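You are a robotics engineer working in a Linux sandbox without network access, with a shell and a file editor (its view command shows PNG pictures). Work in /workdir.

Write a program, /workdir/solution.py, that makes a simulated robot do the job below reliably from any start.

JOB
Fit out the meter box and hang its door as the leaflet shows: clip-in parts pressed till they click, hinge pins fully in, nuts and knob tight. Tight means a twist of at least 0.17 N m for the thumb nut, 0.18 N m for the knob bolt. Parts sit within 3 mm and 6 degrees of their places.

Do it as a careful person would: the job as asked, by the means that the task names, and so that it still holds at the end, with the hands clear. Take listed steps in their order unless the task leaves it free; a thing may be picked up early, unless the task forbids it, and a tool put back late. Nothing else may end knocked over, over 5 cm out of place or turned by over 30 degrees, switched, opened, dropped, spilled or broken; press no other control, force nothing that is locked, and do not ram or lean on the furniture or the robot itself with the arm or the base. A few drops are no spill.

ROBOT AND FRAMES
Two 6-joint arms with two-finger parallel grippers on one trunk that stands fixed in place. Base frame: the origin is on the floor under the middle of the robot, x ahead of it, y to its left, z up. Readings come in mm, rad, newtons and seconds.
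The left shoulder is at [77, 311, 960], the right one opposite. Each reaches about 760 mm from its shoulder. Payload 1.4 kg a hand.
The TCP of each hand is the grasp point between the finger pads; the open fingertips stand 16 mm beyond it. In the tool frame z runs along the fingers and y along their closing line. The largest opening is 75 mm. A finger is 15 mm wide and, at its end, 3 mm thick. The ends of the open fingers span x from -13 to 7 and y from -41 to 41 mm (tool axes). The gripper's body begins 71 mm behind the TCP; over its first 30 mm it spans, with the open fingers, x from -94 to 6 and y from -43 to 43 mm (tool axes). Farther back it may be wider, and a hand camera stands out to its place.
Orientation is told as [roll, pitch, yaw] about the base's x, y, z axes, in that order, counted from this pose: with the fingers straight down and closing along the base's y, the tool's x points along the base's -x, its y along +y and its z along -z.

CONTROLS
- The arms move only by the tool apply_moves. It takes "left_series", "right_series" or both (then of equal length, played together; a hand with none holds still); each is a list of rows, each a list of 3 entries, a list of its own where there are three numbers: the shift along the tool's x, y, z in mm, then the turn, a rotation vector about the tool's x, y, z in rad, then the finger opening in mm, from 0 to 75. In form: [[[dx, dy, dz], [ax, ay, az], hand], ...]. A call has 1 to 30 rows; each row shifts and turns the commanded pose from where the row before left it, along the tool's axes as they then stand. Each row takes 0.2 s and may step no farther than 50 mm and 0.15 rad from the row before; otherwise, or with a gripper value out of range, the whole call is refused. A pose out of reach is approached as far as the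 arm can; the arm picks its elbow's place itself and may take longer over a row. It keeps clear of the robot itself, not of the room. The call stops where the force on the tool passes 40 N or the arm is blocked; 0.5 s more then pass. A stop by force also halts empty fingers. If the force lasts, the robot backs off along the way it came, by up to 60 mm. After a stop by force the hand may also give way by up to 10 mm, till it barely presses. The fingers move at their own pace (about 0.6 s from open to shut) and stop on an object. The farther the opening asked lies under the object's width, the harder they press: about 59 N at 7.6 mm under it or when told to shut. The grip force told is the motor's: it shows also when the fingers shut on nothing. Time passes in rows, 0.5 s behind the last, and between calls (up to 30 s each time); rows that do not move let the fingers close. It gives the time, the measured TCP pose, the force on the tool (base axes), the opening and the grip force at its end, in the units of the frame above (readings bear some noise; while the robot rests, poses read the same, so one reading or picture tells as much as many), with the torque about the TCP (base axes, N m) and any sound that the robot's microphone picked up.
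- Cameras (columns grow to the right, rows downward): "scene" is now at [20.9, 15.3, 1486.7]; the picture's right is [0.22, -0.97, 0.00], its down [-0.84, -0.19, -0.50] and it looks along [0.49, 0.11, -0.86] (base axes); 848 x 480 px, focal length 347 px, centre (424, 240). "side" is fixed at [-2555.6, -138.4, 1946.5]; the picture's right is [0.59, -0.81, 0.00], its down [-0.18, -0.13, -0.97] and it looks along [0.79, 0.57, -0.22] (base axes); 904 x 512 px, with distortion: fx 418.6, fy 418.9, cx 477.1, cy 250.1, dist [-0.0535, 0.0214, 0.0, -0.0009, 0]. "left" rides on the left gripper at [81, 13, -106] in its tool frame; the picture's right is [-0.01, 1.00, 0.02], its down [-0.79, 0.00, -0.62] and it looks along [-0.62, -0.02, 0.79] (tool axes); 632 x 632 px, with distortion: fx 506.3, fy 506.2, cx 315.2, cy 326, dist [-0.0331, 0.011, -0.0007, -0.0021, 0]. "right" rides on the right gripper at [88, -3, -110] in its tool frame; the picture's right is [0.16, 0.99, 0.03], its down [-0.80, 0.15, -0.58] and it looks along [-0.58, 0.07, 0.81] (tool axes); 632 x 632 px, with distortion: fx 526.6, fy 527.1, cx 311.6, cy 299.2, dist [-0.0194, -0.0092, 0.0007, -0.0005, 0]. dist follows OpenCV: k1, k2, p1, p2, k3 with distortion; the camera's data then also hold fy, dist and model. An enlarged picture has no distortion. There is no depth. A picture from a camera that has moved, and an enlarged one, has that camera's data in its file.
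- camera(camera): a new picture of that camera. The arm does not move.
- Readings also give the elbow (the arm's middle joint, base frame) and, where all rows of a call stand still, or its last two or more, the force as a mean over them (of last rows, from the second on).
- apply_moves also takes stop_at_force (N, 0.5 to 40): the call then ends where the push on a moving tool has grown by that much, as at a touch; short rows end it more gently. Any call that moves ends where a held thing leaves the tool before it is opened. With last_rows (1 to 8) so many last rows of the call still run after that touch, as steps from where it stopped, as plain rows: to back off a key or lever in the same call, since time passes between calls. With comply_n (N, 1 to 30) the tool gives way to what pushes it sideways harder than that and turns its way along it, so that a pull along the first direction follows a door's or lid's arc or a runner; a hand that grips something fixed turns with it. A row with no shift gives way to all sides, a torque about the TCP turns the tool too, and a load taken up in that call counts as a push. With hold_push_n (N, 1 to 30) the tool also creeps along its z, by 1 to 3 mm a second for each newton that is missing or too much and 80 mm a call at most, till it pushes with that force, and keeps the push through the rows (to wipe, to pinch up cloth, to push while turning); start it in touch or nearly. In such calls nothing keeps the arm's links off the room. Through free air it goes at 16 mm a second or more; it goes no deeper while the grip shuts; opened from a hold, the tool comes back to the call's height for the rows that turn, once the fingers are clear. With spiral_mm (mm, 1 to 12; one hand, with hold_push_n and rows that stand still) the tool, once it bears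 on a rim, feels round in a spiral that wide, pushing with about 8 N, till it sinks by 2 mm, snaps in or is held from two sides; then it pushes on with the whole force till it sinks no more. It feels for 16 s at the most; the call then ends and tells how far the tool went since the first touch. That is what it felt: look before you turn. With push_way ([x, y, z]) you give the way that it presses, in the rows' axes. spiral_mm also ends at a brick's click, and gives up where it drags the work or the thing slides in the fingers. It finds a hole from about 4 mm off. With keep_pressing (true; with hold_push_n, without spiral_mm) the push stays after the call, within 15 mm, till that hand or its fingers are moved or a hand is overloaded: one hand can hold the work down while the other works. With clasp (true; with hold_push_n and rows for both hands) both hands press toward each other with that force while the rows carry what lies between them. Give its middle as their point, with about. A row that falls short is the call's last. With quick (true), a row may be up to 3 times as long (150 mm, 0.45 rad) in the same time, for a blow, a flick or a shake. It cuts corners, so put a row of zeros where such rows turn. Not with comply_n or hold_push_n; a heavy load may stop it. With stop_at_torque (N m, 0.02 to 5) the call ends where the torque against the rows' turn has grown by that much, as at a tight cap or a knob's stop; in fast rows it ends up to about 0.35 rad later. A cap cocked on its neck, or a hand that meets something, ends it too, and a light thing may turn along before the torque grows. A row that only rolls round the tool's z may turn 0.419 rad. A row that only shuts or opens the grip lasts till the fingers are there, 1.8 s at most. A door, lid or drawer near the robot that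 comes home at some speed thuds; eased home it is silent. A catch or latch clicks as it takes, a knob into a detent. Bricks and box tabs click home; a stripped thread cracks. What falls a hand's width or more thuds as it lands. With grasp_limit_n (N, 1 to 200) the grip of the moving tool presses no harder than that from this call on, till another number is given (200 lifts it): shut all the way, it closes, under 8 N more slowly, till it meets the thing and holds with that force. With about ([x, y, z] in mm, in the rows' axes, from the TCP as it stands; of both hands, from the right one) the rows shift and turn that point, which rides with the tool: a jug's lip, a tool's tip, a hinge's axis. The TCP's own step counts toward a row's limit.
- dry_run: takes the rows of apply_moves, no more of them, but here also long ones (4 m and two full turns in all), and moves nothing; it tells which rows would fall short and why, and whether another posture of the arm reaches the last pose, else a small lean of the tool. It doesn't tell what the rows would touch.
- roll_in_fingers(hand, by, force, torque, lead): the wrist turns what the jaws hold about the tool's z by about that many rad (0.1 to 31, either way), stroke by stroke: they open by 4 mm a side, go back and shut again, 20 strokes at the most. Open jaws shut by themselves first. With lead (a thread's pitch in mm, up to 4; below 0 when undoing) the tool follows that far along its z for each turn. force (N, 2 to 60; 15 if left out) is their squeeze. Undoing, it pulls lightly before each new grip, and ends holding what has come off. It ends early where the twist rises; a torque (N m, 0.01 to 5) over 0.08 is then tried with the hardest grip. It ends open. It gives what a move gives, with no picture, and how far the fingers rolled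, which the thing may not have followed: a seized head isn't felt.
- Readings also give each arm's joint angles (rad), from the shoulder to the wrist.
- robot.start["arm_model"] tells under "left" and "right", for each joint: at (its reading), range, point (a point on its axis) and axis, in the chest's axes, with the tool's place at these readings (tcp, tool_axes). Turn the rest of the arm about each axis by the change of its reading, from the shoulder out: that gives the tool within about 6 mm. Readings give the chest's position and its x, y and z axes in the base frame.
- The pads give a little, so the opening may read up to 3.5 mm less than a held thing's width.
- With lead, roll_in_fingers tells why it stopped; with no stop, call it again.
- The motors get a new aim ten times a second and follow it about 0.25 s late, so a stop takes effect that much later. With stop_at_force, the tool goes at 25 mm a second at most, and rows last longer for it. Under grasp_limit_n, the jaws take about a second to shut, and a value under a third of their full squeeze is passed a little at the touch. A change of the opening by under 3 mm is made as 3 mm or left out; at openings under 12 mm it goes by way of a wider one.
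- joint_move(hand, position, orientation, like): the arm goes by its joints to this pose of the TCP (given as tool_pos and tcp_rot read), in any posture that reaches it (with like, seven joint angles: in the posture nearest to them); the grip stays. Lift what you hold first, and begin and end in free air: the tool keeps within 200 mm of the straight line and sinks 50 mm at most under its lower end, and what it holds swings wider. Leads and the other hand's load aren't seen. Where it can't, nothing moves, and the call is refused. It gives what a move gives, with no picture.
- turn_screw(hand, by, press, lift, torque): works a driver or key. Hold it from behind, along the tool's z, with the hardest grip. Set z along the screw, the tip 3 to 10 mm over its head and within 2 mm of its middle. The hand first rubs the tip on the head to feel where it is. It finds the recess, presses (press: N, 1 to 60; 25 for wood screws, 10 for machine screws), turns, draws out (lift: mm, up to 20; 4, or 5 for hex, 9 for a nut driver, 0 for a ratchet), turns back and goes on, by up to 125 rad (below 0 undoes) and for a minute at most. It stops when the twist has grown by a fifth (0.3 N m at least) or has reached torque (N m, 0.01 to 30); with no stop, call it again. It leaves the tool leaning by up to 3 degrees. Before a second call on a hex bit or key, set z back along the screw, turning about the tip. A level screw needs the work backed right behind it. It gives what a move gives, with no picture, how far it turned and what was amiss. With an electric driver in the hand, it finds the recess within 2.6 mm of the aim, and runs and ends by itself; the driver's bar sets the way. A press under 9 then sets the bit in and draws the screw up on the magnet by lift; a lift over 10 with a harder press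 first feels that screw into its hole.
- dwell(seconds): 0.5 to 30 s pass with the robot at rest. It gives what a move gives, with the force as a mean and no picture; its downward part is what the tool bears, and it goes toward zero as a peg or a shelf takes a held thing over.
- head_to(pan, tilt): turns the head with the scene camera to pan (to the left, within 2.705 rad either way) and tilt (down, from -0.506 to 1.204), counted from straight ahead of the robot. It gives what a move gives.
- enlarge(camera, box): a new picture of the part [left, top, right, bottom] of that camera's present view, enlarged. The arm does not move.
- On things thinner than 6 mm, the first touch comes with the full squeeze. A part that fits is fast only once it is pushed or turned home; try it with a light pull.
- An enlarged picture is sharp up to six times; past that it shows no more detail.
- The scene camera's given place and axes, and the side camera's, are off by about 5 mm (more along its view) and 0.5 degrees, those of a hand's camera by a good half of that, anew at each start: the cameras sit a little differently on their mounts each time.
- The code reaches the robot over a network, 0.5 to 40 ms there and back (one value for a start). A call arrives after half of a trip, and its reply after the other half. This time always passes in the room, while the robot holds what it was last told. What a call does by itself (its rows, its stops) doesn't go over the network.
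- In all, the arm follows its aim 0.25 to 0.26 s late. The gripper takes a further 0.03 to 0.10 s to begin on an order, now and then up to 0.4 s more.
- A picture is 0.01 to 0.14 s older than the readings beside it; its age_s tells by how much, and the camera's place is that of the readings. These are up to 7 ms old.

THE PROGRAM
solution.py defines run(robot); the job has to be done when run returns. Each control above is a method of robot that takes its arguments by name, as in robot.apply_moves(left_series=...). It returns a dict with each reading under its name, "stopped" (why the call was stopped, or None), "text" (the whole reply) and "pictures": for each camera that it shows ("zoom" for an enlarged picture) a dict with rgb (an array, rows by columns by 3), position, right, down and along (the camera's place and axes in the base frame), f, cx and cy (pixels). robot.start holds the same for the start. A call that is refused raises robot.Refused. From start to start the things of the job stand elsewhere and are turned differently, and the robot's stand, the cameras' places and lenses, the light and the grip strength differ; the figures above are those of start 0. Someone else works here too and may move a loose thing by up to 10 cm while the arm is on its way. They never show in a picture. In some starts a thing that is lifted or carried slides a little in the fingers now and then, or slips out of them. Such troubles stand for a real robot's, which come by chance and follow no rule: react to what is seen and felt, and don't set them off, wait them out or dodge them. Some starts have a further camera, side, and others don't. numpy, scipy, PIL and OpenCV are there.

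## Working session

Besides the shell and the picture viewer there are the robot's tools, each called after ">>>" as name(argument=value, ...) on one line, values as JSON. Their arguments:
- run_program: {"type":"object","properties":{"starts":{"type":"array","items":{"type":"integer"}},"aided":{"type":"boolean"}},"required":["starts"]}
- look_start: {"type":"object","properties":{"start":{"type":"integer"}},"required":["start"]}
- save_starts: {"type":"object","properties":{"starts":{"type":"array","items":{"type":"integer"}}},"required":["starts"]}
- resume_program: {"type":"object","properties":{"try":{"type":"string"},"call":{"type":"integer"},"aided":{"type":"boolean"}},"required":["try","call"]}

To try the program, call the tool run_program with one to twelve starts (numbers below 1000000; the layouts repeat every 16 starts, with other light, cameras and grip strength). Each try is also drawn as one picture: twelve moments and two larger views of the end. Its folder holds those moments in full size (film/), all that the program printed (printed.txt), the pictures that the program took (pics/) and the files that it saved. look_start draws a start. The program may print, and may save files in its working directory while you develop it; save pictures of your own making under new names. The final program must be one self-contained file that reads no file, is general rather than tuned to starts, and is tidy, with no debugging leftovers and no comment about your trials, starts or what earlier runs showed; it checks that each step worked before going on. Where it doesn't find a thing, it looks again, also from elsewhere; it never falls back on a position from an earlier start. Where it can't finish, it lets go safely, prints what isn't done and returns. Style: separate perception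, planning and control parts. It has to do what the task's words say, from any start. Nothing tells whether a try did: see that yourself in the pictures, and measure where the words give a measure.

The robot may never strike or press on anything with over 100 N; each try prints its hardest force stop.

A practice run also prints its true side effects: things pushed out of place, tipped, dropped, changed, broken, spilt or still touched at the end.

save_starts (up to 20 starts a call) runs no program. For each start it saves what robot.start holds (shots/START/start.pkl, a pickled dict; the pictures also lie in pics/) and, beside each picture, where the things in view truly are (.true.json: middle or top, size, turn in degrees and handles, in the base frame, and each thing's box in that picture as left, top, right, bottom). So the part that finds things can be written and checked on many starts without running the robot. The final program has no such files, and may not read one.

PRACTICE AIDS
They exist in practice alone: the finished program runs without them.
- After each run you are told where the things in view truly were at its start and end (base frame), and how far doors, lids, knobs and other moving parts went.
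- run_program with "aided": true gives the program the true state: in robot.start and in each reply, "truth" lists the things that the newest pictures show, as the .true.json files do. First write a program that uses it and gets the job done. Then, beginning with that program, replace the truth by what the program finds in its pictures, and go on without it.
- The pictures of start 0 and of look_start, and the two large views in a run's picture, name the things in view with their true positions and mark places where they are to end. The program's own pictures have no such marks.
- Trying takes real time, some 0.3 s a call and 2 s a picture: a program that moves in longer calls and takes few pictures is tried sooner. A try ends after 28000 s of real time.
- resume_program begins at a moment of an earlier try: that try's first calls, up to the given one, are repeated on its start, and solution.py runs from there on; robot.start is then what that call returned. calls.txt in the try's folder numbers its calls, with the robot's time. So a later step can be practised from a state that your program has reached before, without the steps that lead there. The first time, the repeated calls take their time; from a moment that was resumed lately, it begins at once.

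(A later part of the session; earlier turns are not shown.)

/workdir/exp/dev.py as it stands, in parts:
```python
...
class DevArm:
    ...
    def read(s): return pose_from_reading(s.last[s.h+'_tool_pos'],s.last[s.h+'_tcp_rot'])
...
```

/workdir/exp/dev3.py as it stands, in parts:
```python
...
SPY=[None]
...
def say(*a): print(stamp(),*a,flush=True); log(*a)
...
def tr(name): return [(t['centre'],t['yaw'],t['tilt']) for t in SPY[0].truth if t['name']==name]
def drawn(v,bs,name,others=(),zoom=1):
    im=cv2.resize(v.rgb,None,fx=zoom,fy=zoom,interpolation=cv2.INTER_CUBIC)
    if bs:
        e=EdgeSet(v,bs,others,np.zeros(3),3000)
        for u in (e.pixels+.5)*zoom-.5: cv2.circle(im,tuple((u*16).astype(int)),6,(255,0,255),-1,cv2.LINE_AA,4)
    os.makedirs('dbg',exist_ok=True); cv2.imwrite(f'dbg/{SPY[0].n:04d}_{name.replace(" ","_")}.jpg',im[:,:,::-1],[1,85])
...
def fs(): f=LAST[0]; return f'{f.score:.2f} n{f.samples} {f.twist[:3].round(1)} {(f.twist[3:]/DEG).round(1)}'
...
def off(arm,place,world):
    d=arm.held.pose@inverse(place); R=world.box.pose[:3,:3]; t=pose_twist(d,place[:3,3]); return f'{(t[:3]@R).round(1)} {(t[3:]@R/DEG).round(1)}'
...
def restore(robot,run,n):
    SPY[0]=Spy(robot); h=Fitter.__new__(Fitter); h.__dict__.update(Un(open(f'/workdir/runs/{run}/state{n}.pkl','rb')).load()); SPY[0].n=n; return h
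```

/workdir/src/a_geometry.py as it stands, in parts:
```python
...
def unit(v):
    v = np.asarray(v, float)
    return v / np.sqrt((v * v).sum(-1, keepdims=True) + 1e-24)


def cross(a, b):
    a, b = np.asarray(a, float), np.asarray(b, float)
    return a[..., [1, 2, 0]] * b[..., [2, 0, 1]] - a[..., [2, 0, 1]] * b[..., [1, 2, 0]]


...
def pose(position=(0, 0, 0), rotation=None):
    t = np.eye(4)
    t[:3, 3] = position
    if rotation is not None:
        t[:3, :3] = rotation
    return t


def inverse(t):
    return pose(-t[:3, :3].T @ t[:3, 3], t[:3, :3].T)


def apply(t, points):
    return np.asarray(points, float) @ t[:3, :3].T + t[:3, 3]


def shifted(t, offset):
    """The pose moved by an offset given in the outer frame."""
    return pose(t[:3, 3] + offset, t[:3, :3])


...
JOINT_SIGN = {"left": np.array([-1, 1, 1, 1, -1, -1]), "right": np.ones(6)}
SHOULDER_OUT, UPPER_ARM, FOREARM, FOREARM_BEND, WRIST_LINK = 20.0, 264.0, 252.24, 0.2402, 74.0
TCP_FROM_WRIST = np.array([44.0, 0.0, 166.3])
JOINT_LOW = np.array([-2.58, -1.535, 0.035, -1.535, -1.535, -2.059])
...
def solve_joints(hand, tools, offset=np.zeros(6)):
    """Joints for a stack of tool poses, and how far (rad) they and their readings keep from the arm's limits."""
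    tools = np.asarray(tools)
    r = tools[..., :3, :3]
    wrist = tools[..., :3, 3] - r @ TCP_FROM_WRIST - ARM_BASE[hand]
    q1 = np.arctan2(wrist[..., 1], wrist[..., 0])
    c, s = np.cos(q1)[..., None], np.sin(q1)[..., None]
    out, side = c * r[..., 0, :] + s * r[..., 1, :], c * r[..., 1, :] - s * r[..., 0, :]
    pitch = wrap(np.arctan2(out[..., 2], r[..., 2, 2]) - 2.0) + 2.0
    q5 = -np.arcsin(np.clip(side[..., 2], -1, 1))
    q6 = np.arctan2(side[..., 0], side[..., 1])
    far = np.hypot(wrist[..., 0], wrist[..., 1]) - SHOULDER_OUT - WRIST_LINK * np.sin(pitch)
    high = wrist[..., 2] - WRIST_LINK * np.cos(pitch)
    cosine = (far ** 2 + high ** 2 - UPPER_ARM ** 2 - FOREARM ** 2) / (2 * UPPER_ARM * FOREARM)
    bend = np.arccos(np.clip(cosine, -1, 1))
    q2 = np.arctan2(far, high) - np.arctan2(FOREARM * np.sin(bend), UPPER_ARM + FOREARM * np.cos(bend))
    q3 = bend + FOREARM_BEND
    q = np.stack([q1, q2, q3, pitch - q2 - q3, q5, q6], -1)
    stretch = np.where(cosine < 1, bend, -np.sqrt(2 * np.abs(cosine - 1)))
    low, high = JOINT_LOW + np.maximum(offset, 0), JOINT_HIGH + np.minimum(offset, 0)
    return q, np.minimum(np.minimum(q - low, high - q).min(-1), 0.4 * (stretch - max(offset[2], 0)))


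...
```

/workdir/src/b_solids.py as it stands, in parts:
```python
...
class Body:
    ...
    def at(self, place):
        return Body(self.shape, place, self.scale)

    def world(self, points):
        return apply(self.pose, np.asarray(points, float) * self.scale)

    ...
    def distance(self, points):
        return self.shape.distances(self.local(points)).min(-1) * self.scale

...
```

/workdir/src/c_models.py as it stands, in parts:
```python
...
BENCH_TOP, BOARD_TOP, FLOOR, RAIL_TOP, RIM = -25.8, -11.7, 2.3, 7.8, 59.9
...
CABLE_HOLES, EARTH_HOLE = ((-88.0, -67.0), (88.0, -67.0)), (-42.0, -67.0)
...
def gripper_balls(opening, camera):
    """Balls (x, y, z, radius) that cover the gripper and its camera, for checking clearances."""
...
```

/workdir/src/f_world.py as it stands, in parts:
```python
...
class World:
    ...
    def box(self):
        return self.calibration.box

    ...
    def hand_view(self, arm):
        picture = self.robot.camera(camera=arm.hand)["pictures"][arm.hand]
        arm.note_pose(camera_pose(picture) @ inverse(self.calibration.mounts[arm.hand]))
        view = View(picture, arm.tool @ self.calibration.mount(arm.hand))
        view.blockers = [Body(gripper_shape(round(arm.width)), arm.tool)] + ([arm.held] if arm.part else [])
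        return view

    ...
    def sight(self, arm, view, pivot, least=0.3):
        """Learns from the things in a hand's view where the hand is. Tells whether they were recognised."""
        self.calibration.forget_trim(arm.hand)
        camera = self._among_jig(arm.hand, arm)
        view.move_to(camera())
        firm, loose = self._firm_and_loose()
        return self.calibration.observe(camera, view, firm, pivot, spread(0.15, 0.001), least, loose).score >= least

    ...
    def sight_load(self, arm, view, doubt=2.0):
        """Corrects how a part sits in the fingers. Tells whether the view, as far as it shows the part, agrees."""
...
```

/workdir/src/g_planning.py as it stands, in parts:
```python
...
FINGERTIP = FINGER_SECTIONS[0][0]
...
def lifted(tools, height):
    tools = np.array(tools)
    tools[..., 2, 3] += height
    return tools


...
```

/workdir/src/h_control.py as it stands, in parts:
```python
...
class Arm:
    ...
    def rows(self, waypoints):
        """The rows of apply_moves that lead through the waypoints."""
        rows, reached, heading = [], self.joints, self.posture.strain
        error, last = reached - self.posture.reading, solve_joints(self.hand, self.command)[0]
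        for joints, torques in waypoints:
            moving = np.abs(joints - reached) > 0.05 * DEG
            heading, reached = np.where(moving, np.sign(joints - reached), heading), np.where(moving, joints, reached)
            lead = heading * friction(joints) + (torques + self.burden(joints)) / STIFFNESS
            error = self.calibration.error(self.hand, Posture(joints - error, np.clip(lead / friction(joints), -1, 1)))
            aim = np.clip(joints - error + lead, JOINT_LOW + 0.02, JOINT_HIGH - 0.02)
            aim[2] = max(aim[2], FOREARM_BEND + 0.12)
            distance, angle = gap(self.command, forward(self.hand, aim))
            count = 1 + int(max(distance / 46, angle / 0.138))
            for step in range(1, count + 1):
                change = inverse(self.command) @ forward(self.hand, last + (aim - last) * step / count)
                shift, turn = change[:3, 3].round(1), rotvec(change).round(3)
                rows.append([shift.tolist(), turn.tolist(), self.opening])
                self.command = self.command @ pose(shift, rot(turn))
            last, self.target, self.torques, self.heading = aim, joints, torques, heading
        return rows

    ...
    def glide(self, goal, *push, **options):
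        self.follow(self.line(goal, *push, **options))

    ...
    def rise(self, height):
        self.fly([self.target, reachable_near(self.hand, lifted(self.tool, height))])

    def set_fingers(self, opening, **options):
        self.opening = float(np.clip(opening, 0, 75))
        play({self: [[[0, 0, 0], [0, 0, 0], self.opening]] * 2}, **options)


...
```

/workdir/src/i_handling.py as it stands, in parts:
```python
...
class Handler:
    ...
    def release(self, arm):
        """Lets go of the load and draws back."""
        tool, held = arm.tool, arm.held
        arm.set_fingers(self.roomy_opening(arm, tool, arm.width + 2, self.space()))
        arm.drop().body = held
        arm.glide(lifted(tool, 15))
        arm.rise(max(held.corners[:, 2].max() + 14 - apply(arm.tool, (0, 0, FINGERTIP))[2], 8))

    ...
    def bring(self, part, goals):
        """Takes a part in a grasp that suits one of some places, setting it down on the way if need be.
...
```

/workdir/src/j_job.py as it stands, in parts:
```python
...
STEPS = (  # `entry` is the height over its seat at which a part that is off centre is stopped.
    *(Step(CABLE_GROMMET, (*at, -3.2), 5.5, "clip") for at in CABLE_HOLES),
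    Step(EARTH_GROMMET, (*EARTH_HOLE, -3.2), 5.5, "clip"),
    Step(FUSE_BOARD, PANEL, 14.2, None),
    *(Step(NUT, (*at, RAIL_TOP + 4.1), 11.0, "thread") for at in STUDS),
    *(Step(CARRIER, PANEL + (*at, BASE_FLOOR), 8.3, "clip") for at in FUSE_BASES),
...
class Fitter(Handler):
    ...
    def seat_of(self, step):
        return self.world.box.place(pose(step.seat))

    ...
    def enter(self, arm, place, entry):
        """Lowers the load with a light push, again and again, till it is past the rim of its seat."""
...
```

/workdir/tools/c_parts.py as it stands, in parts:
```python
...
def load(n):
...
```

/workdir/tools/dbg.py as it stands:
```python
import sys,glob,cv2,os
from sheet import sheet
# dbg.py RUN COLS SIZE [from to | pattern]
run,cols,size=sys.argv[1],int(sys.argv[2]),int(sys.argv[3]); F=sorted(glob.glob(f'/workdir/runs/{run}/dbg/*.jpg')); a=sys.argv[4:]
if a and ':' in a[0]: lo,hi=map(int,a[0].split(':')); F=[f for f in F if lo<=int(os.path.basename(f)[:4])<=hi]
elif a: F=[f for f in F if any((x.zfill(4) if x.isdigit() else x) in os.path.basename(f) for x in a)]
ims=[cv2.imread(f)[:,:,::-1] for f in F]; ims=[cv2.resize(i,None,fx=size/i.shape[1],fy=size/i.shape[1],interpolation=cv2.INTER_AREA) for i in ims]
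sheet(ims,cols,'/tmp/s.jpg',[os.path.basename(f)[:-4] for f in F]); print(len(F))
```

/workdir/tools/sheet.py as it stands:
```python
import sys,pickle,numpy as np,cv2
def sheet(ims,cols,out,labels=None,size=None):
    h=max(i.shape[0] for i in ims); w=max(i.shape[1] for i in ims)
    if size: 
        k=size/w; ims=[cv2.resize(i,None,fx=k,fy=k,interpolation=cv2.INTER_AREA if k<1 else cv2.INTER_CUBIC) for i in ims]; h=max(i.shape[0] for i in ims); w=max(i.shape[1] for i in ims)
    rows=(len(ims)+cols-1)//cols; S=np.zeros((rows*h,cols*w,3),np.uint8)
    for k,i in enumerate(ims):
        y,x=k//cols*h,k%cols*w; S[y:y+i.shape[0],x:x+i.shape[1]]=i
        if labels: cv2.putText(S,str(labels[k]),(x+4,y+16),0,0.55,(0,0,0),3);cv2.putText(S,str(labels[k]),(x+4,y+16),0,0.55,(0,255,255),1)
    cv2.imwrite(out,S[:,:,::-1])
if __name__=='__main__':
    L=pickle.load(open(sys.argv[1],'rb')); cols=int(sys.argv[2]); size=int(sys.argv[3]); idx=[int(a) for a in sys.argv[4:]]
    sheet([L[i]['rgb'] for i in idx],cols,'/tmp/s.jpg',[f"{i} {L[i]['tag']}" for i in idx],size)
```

View /tmp/s.jpg

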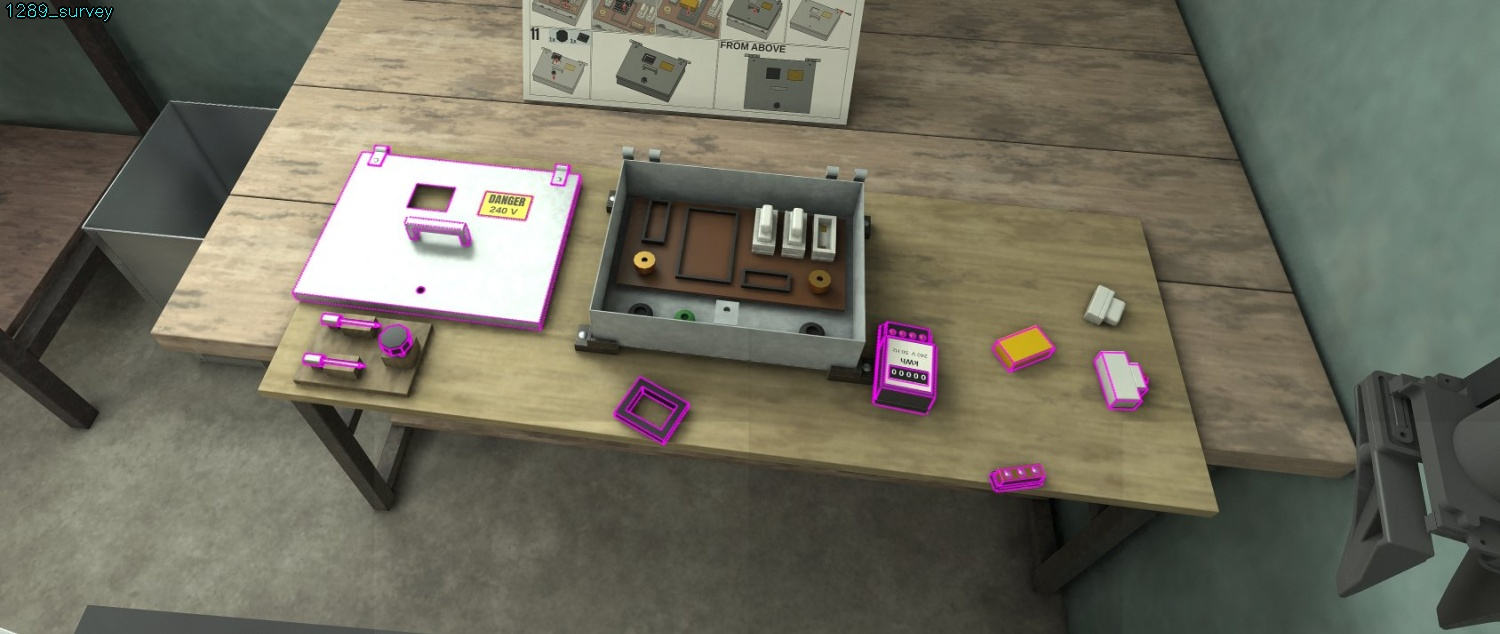

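```bash
cd /workdir && cat tools/d_plan.py mk.sh; ls bak data tools; mkdir -p bak/30 && cp -r src exp bak/30/
```

```text
from calib import *
import time
J=pickle.load(open('/workdir/data/jigs2.pkl','rb')); Fd=pickle.load(open('/workdir/data/found.pkl','rb'))
K={k.name:k for k,_ in LOOSE}
FB=np.array([0,27.5,7.8])
SEATS=[(CABLE_GROMMET,(*CABLE_HOLES[0],-3.2)),(CABLE_GROMMET,(*CABLE_HOLES[1],-3.2)),(EARTH_GROMMET,(*EARTH_HOLE,-3.2)),(FUSE_BOARD,FB),(NUT,(*STUDS[0],11.9)),(NUT,(*STUDS[1],11.9)),
 *[(CARRIER,FB+(*a,BASE_FLOOR)) for a in FUSE_BASES],(LINK,FB+(*LINK_FRAME,4.1)),(SWITCH,FB+(*SWITCH_FRAME,4.1)),(METER,FB+(*METER_FRAME,4.1)),(COVER,FB+(*METER_FRAME,4.1)+(0,-31.45,7.9)),(DOOR,(0,0,49)),(KNOB,(*KNOB_HOLE,48.5)),(WINDOW,(*CUT_OUT,58.5))]
cams={h:(85,0,-110) for h in HANDS}; offs={h:np.zeros(6) for h in HANDS}
BX=float(sys.argv[1])
for n in [int(a) for a in sys.argv[2:]] or range(16):
    T,s,_=J[n]; home=Body(BOX,T,s); M=pose(-T[:3,1]*np.clip(T[0,3]-BX,0,120)); T=M@T; box=Body(BOX,T,s); jig=[Body(x,T,s) for x in(BOX,BOARD,RACK_SHAPE)]
    parts=[Part(K[k],Body(K[k].shape,M@p,s)) for k,p in Fd[n]]+[Part(KNOB,Body(KNOB.shape,box.place(KNOB_IN_RACK),s))]; o=f'{n:2d} y{T[1,3]:4.0f}'; t0=time.time()
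    for kind,at in SEATS:
        p=next(p for p in parts if p.kind is kind and not p.fitted); seat=box.place(pose(at)); goals=[seat@a for a in kind.alike]; o+=' '+kind.name.split()[-1][:2]+':'
        rel=Relief(box.world((0,0,BENCH_TOP))[2],jig+[q.body for q in parts if q is not p]); P=Planner(kind,s,Space(rel,home,cams),offs)
        for i in range(5):
            t=P.first_transfer(p.body.pose,goals,wide_resting_places(kind,box,home,rel) if kind.large else resting_places(kind,box,rel,p.body.middle))
            if not t: o+='X'; break
            lean=lambda pl:math.acos(-(pl@t.grasp.tool)[2,2].clip(-1,1))/DEG
            o+=f'{t.grasp.hand[0].upper()}{lean(p.body.pose):.0f}>{lean(t.place):.0f}'; p.body=p.body.at(t.place)
            if t.final: break
        p.body=p.body.at(seat); p.fitted=True
    print(o,f'{time.time()-t0:.0f}s',flush=True)
#!/bin/bash
cd /workdir; cat src/*.py ${@/#/exp/} > solution.py; python3 -c "exec(compile(open('solution.py').read(),'solution.py','exec'))"
bak:
01

data:
boxes.pkl
boxfit5.pkl
cal.pkl
e3.pkl
err.pkl
found.pkl
jigs.pkl
jigs2.pkl
par_cable_grommet.pkl
par_case_door.pkl
par_earth_grommet.pkl
par_electric_meter.pkl
par_fuse_board.pkl
par_fuse_carrier.pkl
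par_hinge_pin.pkl
par_main_switch.pkl
par_neutral_link.pkl
par_terminal_cover.pkl
par_thumb_nut.pkl
scene0.jpg
scene0.pkl
scene1.jpg
scene1.pkl
scene10.jpg
scene10.pkl
scene11.jpg
scene11.pkl
scene12.jpg
scene12.pkl
scene13.jpg
scene13.pkl
scene14.jpg
scene14.pkl
scene15.jpg
scene15.pkl
scene2.jpg
scene2.pkl
scene3.jpg
scene3.pkl
scene4.jpg
scene4.pkl
scene5.jpg
scene5.pkl
scene6.jpg
scene6.pkl
scene7.jpg
scene7.pkl
scene8.jpg
scene8.pkl
scene9.jpg
scene9.pkl
views0.pkl
views5.pkl

tools:
a_boxes.py
a_cal.py
a_err.py
a_err2.py
a_err3.py
a_fric.py
a_reach.py
c_box.py
c_grip.py
c_grip2.py
c_jig.py
c_parts.py
c_rack.py
c_rest.py
c_scale.py
c_small.py
calib.py
d_box.py
d_find.py
d_plan.py
d_plan2.py
dbg.py
p.py
sheet.py
```

```bash
cd /workdir && awk '/^\[286 /,/^\[347 /' runs/030_start14/log.txt | grep -v "File \|^ *\^\|^ *~\|confirm" | cut -c1-130; sed -n '300,312p;338,346p' runs/030_start14/calls.txt | cut -c1-200; awk '/^\[24[0-9] /,/^\[261 /' runs/030_start1/log.txt | grep -v "File \|^ *\^\|^ *~\|confirm" | cut -c1-130; cd tools; python dbg.py 030_start1 3 632 241:260
```

```text
[286 440s]    sight 0.61 n149 [-1.9  1.6 -2.3] [0.2 0.5 0.2]
[286 440s]    part cable grommet 0.69 n176 [ 1.7 -1.3 -0.1] [-0.8 -1.2  0.8]
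[288 443s]    home [ 0.1 -0.7 -1. ]
[291 446s]    load 0.68 n140 [-0.5  0.4  0.5] [-0.1 -0.3  0. ] w 24.4
[291 446s] pick cable grommet right 25.4 reads 24.4 lean 1 grip 53.8
[294 454s]    sight 0.55 n500 [-0.2 -0.9  0.4] [0.1 0.2 0.1]
[294 454s]    load 0.54 n127 [0. 0. 0.] [-0.1  0.2  0. ] w 24.4
[294 454s]   off [-2.1 -1.4 19.7] [-0.6  0.5  0. ] lean 1
[296 456s]    sight 0.54 n490 [-0.2 -0.8  0.2] [-0.   0.2  0.1]
[296 456s]    load 0.58 n98 [-0.1  0.  -0.1] [ 0.1 -0.7  0. ] w 24.4
[296 456s]   off [ 0.   1.9 11.6] [ 0.9 -0.1 -0.1] lean 0
[298 458s]    sight 0.55 n434 [-0.  -0.3 -0.3] [0.  0.1 0.1]
[298 458s]    load 0.79 n56 [-0.1 -0.  -0.1] [ 0.2 -0.8 -0. ] w 24.4
[298 458s]   off [-0.1 -0.1  1. ] [0.7 0.5 0.2] lean 1
[299 459s]    push 10 [ 0.1 -0.2 -0.4] [-5.9, -2.1, 11.4]
[300 460s]    push 16 [ 0.2  0.8 -1.3] [3.6, 1.9, 13.9]
[301 461s]    push 22 [-0.1  0.7 -3.5] [-0.5, 0.5, 22.6]
[302 462s]    push 28 [-0.   0.7 -3.6] [-0.9, 0.0, 22.6]
[303 463s]    push 34 [-0.8  0.4 -5.4] [-2.7, 0.1, 28.0]
[304 464s]    push 40 [ -3.2  -0.8 -11.6] [-2.2, 0.2, 32.0]
[305 466s] TROUBLE the cable grommet does not click
    return action(*arguments)
    self.press_in(arm, place)
    raise Trouble(f"the {arm.part.kind.name} does not click")

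[319 484s]    jig 0.60 n1200 [-0.3 -0.2  0. ] [0.  0.  0.1] [553.57 -27.31 759.27  -1.63   0.99]
[331 484s] survey missing []
[333 490s]    sight 0.71 n128 [-0.5  0.1 -1.6] [-0.   0.1  0.2]
[333 490s]    part cable grommet 0.71 n179 [-0.3  0.9  0.9] [-0.   0.9  0.2]
[334 492s]    home [ 0.5  0.1 -1. ]
[337 495s]    load 0.62 n151 [0.2 0.2 0.4] [0.  0.3 0. ] w 24.8
[337 495s] pick cable grommet right 25.4 reads 24.8 lean 1 grip 53.8
[339 499s]    sight 0.54 n500 [-0.7  0.3  0.1] [0.1 0.1 0.1]
[339 499s]    load 0.58 n134 [ 0.1 -0.   0. ] [ 0.1  1.  -0. ] w 24.8
[339 499s]   off [ 0.2 -1.1 20.3] [-0.8 -0.3  0.4] lean 1
[341 501s]    sight 0.54 n500 [-0.6 -0.2  0.3] [0.1 0.2 0.1]
[341 501s]    load 0.75 n65 [-0.2  0.  -0.2] [-0.2 -2.1  0. ] w 24.8
[341 501s]   off [ 1.6 -1.8  9.1] [ 1.7 -0.4  0.2] lean 1
[342 503s] NOTE heard: snap
[343 503s]    sight 0.55 n457 [-0.6  0.3 -0.2] [0.1 0.2 0.1]
[343 503s]    load 0.72 n57 [-0.  0. -0.] [-0.  -0.3 -0. ] w 24.8
[343 503s]   off [0.1 0.2 0.2] [ 0.6 -0.   0.1] lean 0
[347 507s] CHECKPOINT 1 cable grommet
300 459.8 s apply_moves
301 461.0 s apply_moves
302 462.1 s apply_moves
303 463.2 s apply_moves
304 464.3 s apply_moves
305 466.4 s apply_moves
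306 467.6 s apply_moves
307 468.9 s apply_moves
308 473.3 s apply_moves
309 475.4 s apply_moves
310 476.6 s apply_moves
311 478.1 s apply_moves
312 479.2 s apply_moves
338 499.4 s apply_moves
339 499.4 s camera
340 500.8 s apply_moves
341 500.8 s camera
342 502.8 s apply_moves
343 502.8 s camera
344 504.1 s apply_moves
345 505.0 s apply_moves
346 506.3 s apply_moves
[240 400s] CHECKPOINT 0 cable grommet
[242 406s]    sight 0.66 n162 [-1.5 -2.3 -1.3] [-0.2  0.3 -0.1]
[242 406s]    part cable grommet 0.80 n176 [3.7 1.8 0.2] [-0.2  1.1 -0.6]
[245 412s]    home [ 0.  -1.2 -0.7]
[248 415s]    load 0.70 n143 [-0.5  0.2 -0.1] [ 0.1  0.3 -0. ] w 22.6
[248 415s] pick cable grommet right 24.0 reads 22.6 lean 2 grip 50.9
[250 418s]    sight 0.57 n458 [-1.   0.2 -0.9] [0.  0.3 0.1]
[250 418s]    load 0.64 n139 [0. 0. 0.] [0.1 0.3 0. ] w 22.6
[250 418s]   off [-1.2 -1.5 22.3] [-0.2  0.1 -0.1] lean 0
[252 420s]    sight 0.54 n460 [-1.  -0.8 -0.9] [-0.   0.4  0. ]
[252 420s]    load 0.56 n95 [-0.   0.1 -0. ] [-0.3 -0.7  0. ] w 22.6
[252 420s]   off [-1.1  0.  11.5] [ 0.5 -0.1 -0.1] lean 0
[254 422s]    sight 0.53 n330 [-0.7 -0.6 -0.9] [0.  0.2 0. ]
[254 422s]    load 0.75 n63 [-0.1 -0.  -0. ] [-0.2 -0.8  0. ] w 22.6
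[254 422s]   off [0.3 0.4 1.2] [ 0.8  0.2 -0.1] lean 0
[255 423s]    push 10 [ 0.1 -0.7  0.8] [-1.7, -1.1, 10.6]
[256 424s]    push 16 [ 0.1 -0.8  0.3] [-1.2, -1.4, 18.3]
[257 425s]    push 22 [ 0.1 -1.   0.2] [1.8, 0.9, 21.6]
[258 426s]    push 28 [-1.3 -1.5 -1.9] [-2.1, -1.1, 29.3]
[259 427s]    push 34 [-2.8 -1.8 -2.5] [0.4, 0.3, 30.5]
[260 428s]    push 40 [-4.2 -2.6 -5.9] [-0.4, 0.9, 34.0]
[261 430s] TROUBLE the cable grommet does not click
5
```

View /tmp/s.jpg

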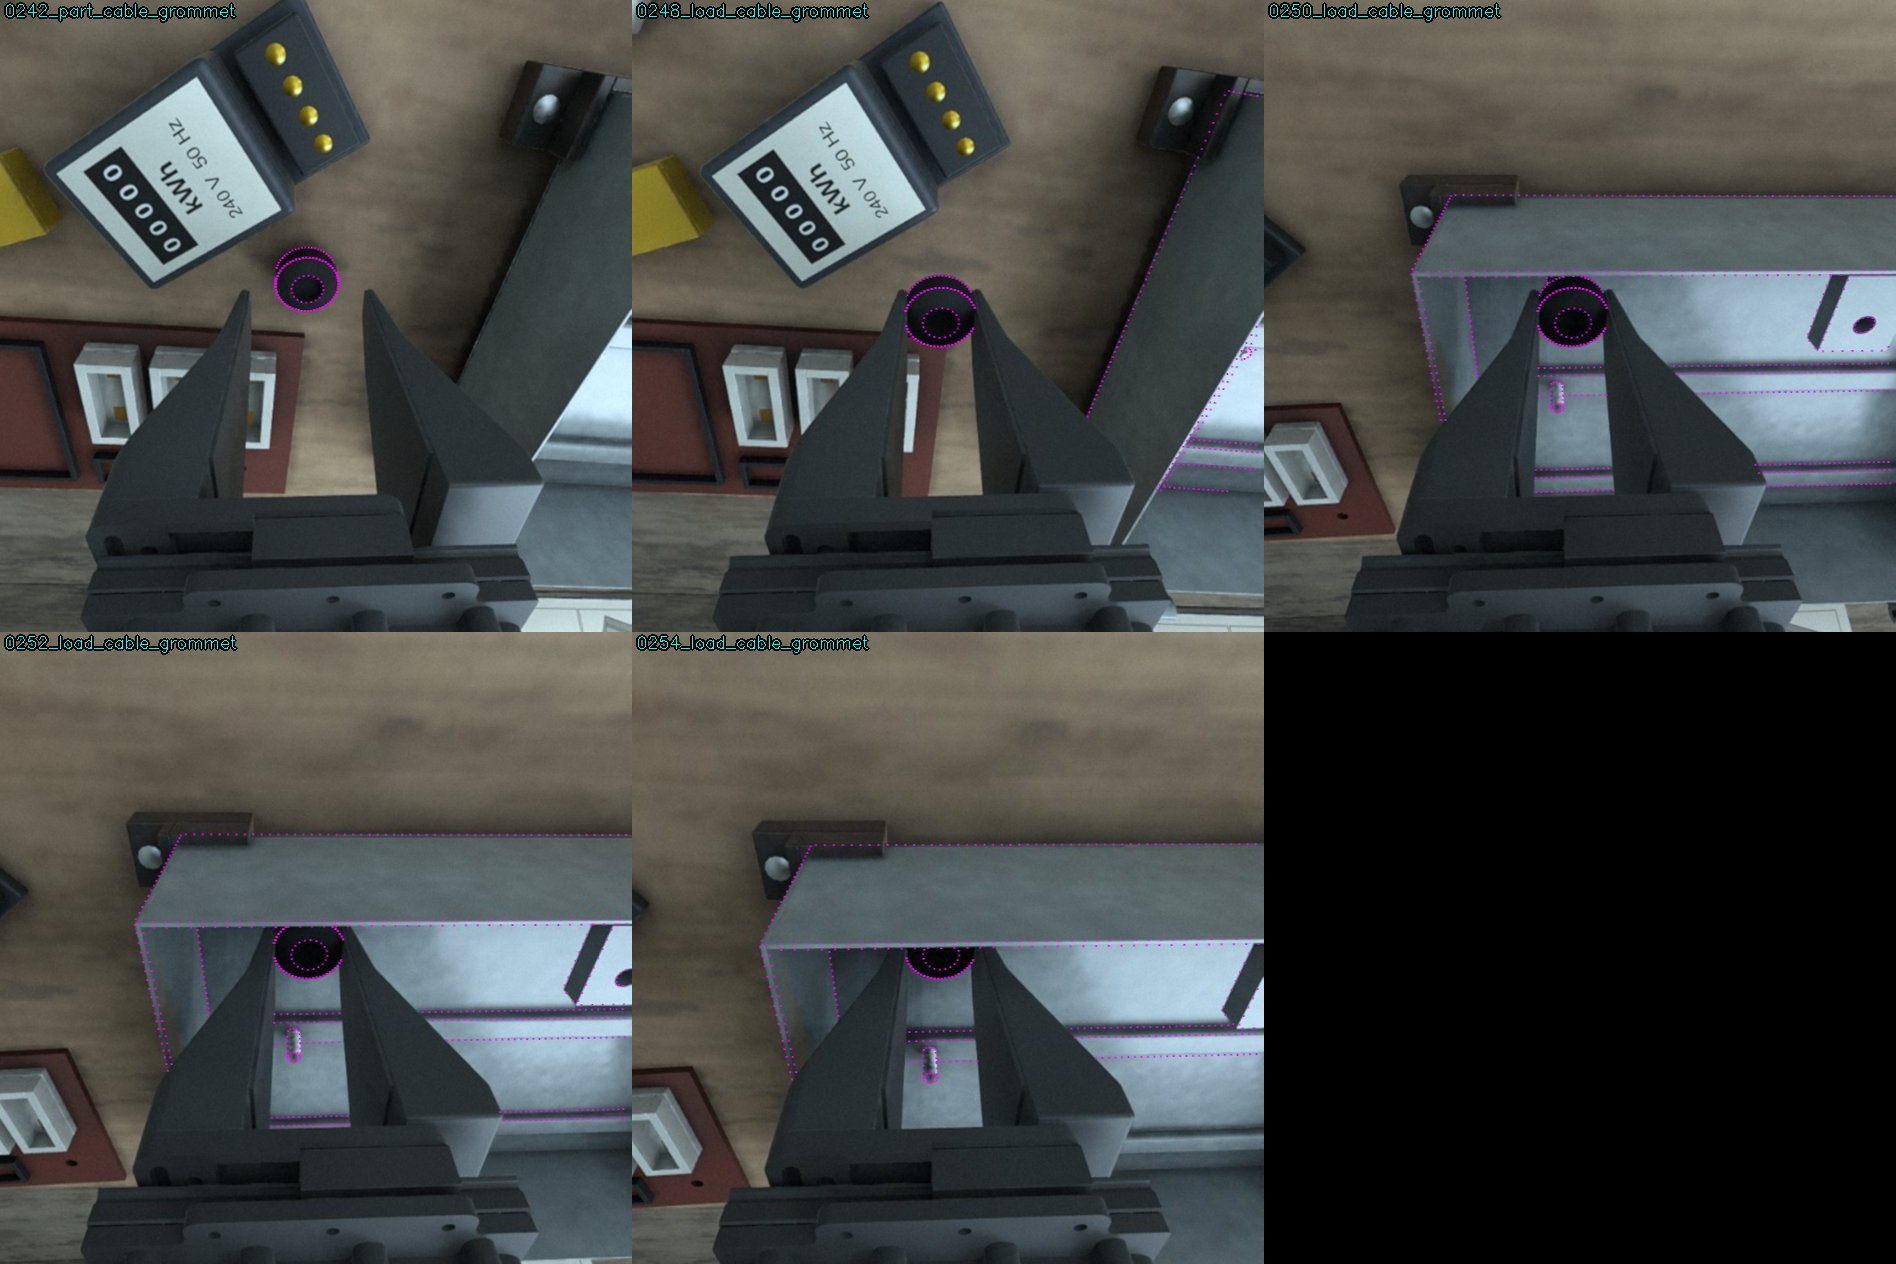

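```bash
cd /workdir
python3 - <<'E'
import re
def sub(f,a,b,n=1):
    s=open(f).read(); assert a in s,(f,a); open(f,'w').write(s.replace(a,b,n))
sub('src/a_geometry.py','''    stretch = np.where(cosine < 1, bend, -np.sqrt(2 * np.abs(cosine - 1)))
''','''    slack = (UPPER_ARM + FOREARM) * math.cos((LEAST_BEND + max(offset[2], 0)) / 2) - np.hypot(far, high)
''')
sub('src/a_geometry.py','0.4 * (stretch - max(offset[2], 0)))','slack / 100)')
sub('src/a_geometry.py','''SHOULDER_OUT, UPPER_ARM, FOREARM, FOREARM_BEND, WRIST_LINK = 20.0, 264.0, 252.24, 0.2402, 74.0
''','''SHOULDER_OUT, UPPER_ARM, FOREARM, WRIST_LINK = 20.0, 264.0, 252.24, 74.0
FOREARM_BEND, LEAST_BEND = 0.2402, 0.12
''')
sub('src/a_geometry.py','''"""Joints for a stack of tool poses, and how far (rad) they and their readings keep from the arm's limits."""''','''"""Joints for a stack of tool poses, and their margin to the joints' limits (rad) or to full stretch (100 mm)."""''')
sub('src/h_control.py','FOREARM_BEND + 0.12','FOREARM_BEND + LEAST_BEND')
E
cat > exp/g1.py <<'E'
def pressing_pose(body, tool, opening):
    axis = body.pose[:3, 2]
    edge, along = (np.clip(-60 * axis @ tool[:3, 0], -6, 6), 0, FINGERTIP), unit(cross(tool[:3, 1], axis))
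    tool = shifted(tool, along * ((body.pose[:3, 3] - apply(tool, edge)) @ along))
    balls, heights = gripper_balls(round(opening), (90, 0, -118)), np.arange(45, -1, -0.25)
    touching = (body.distance(apply(tool, balls[:, :3]) + heights[:, None, None] * axis) < balls[:, 3]).any(1)
    tool = shifted(tool, heights[touching.argmax()] * axis)
    return tool, apply(tool, edge)
def run(robot):
    h=restore(robot,'030_start1',240); w=h.world; step=STEPS[1]; seat=h.seat_of(step)
    part=[p for p in w.parts if p.kind is step.kind and not p.fitted][0]
    arm,place=h.bring(part,seat@step.kind.alike); h.enter(arm,place,step.entry*w.box.scale)
    tip=lambda:(apply(arm.tool,(0,0,FINGERTIP))-w.box.world((*CABLE_HOLES[1],FLOOR))).round(1)
    tool=place@inverse(arm.load.pose); say('entered tip',tip())
    for f in (10,16,22,28,34,3):
        arm.glide(tool,-f*Z,place[:3,3]); t0=tip(); v=w.hand_view(arm); w.sight(arm,v,place[:3,3]); t1=tip(); w.sight_load(arm,v,3.0)
        say(f,'tip read',t0,'seen',t1,'load',fs(),off(arm,place,w),SPY[0].last[arm.hand+'_wrist_force'],arm.width,arm.sounds,[t[0] for t in tr('cable grommet')])
    h.release(arm); body=part.body.at(place); tool,point=pressing_pose(body,tool,0)
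    arm.set_fingers(0); arm.glide(lifted(tool,8)); w.sight(arm,w.hand_view(arm),point); arm.glide(tool,speed=12)
    for f in (3,10,16,22,28,32,36):
        arm.glide(tool,-f*Z,point); t0=tip(); v=w.hand_view(arm); w.sight(arm,v,place[:3,3]); t1=tip(); drawn(v,[body],'press')
        say(f,'tip read',t0,'seen',t1,SPY[0].last[arm.hand+'_wrist_force'],arm.sounds,[t[0] for t in tr('cable grommet')])
    arm.glide(tool); arm.rise(30)
E
./mk.sh dev3.py g1.py
```

```text
(no output)
```

>>> resume_program(try="030_start1", call=240, aided=true)

```text
start 1: the program ran to its end; ended at 446 s after 48 calls; force stops 0; side effects: meter parts board hangs over the edge; picture: runs/031_start1/film.png
truly, at the start (base frame, mm): fuse board middle [657.0, -399.0, 758.0], turned 86.0 degrees; case door middle [671.0, 209.0, 769.0], turned 77.0 degrees; hinge pin middle [506.0, 290.0, 770.0], turned 86.0 degrees; hinge pin middle [551.0, 284.0, 770.0], turned 12.0 degrees; cable grommet middle [402.0, -128.0, 743.0], turned 7.0 degrees; cable grommet middle [567.0, -241.0, 757.0], turned -157.0 degrees; earth grommet middle [420.0, -52.0, 743.0], turned 128.0 degrees; thumb nut middle [521.0, 109.0, 757.0], turned -51.0 degrees; thumb nut middle [372.0, -370.0, 743.0], turned -119.0 degrees; fuse carrier middle [416.0, -246.0, 756.0], turned 112.0 degrees; fuse carrier middle [397.0, -404.0, 756.0], turned -43.0 degrees; fuse carrier middle [473.0, -385.0, 756.0], turned 53.0 degrees; neutral link middle [435.0, -420.0, 758.0], turned 77.0 degrees; main switch middle [518.0, -460.0, 768.0], turned 56.0 degrees; electric meter middle [525.0, -312.0, 765.0], turned -149.0 degrees; terminal cover middle [547.0, -399.0, 757.0], turned 106.0 degrees
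truly, at the end (base frame, mm): fuse board middle [540.0, -390.0, 758.0], turned 84.0 degrees; case door middle [570.0, 218.0, 769.0], turned 75.0 degrees; hinge pin middle [407.0, 303.0, 770.0], turned 170.0 degrees; hinge pin middle [452.0, 296.0, 770.0], turned -8.0 degrees; cable grommet middle [432.0, -147.0, 765.0], turned -165.0 degrees; cable grommet middle [456.0, 16.0, 765.0], turned -121.0 degrees; earth grommet middle [409.0, 185.0, 757.0], turned 128.0 degrees; thumb nut middle [418.0, 122.0, 757.0], turned -53.0 degrees; thumb nut middle [332.0, -296.0, 757.0], turned -132.0 degrees; fuse carrier middle [303.0, -230.0, 756.0], turned 110.0 degrees; fuse carrier middle [280.0, -387.0, 756.0], turned -29.0 degrees; fuse carrier middle [356.0, -370.0, 756.0], turned 54.0 degrees; neutral link middle [318.0, -405.0, 758.0], turned 76.0 degrees; electric meter middle [410.0, -299.0, 765.0], turned -150.0 degrees; terminal cover middle [430.0, -387.0, 757.0], turned 105.0 degrees; sight window middle [371.0, 100.0, 756.0], turned -150.0 degrees
[253 418s] entered tip [-0.6 -0.5  1.9]
[255 419s] 10 tip read [-0.4 -0.6  1.4] seen [-0.6 -0.4  1.9] load 0.72 n65 [ 0.2 -0.  -0.3] [-0.2 -0.3  0. ] [0.4 0.4 0.8] [ 0.4 -0.2 -0.3] [-2.7, -0.7, 9.0] 22.7  [[432.0, -148.0, 767.0], [456.0, 16.0, 765.0]]
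[257 421s] 16 tip read [-0.8 -0.8  1.3] seen [-0.6 -0.5  1.9] load 0.74 n65 [ 0.2 -0.  -0.3] [-0.1 -0.4 -0. ] [0.4 0.6 0.5] [ 0.8 -0.3 -0.3] [-0.5, -0.3, 18.7] 22.7  [[432.0, -148.0, 767.0], [456.0, 16.0, 765.0]]
[259 422s] 22 tip read [-0.  -2.   1.6] seen [-0.6 -0.4  1.7] load 0.73 n66 [ 0.4 -0.  -0.2] [0.1 1.5 0. ] [0.4 0.7 0.1] [-0.8 -0.3 -0.3] [-0.6, 0.9, 23.2] 22.8  [[432.0, -148.0, 767.0], [456.0, 16.0, 765.0]]
[261 423s] 28 tip read [-2.5 -1.3  0.2] seen [-0.6 -0.4  1.6] load 0.69 n69 [ 0.2 -0.  -0.2] [-0.   0.2  0. ] [ 0.4  0.8 -0.2] [-1.1 -0.5 -0.3] [-1.1, -1.6, 30.1] 22.8  [[432.0, -148.0, 767.0], [456.0, 16.0, 765.0]]
[263 424s] 34 tip read [-2.1 -1.  -0.6] seen [-0.6 -0.4  1.4] load 0.73 n65 [ 0.   0.  -0.1] [-0.1 -0.6  0. ] [ 0.4  1.1 -0.5] [ 0.  -0.5 -0.2] [1.2, 1.5, 31.4] 22.8  [[432.0, -148.0, 767.0], [456.0, 16.0, 765.0]]
[265 426s] 3 tip read [3.  1.9 6.9] seen [-0.7 -0.4  1.9] load 0.70 n69 [ 0.3 -0.  -0.1] [0.1 1.  0. ] [ 0.4  0.9 -0.2] [-1.5 -0.7 -0.2] [-1.1, -0.9, 7.7] 22.8  [[432.0, -148.0, 767.0], [456.0, 16.0, 765.0]]
[274 435s] 3 tip read [-0.2  1.  13.5] seen [-0.5  0.8 13.2] [-3.0, -0.7, 5.5]  [[432.0, -148.0, 767.0], [456.0, 16.0, 765.0]]
[276 436s] 10 tip read [-0.9  0.8 12.3] seen [-0.4  1.  12.9] [-0.7, -0.3, 12.9]  [[432.0, -148.0, 766.0], [456.0, 16.0, 765.0]]
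[278 438s] 16 tip read [-0.3  0.3 11.7] seen [-0.2  1.  12. ] [-0.6, -0.3, 19.3] heard: snap [[432.0, -147.0, 765.0], [456.0, 16.0, 765.0]]
[280 439s] 22 tip read [-0.4  0.6 11.7] seen [-0.1  1.  12. ] [-1.5, 0.6, 25.2] heard: snap [[432.0, -147.0, 765.0], [456.0, 16.0, 765.0]]
[282 440s] 28 tip read [-3.8  0.   7.4] seen [-0.1  1.  11.6] [-0.9, -0.1, 29.3] heard: snap [[432.0, -147.0, 765.0], [456.0, 16.0, 765.0]]
[284 441s] 32 tip read [ 0.9  0.2 13.7] seen [-0.1  1.  11.7] [1.6, 1.4, 30.8] heard: snap [[432.0, -147.0, 765.0], [456.0, 16.0, 765.0]]
[286 442s] 36 tip read [-1.5  0.   8.5] seen [-0.1  0.9 11.4] [-2.0, 0.1, 35.9] heard: snap [[432.0, -147.0, 765.0], [456.0, 16.0, 765.0]]
```

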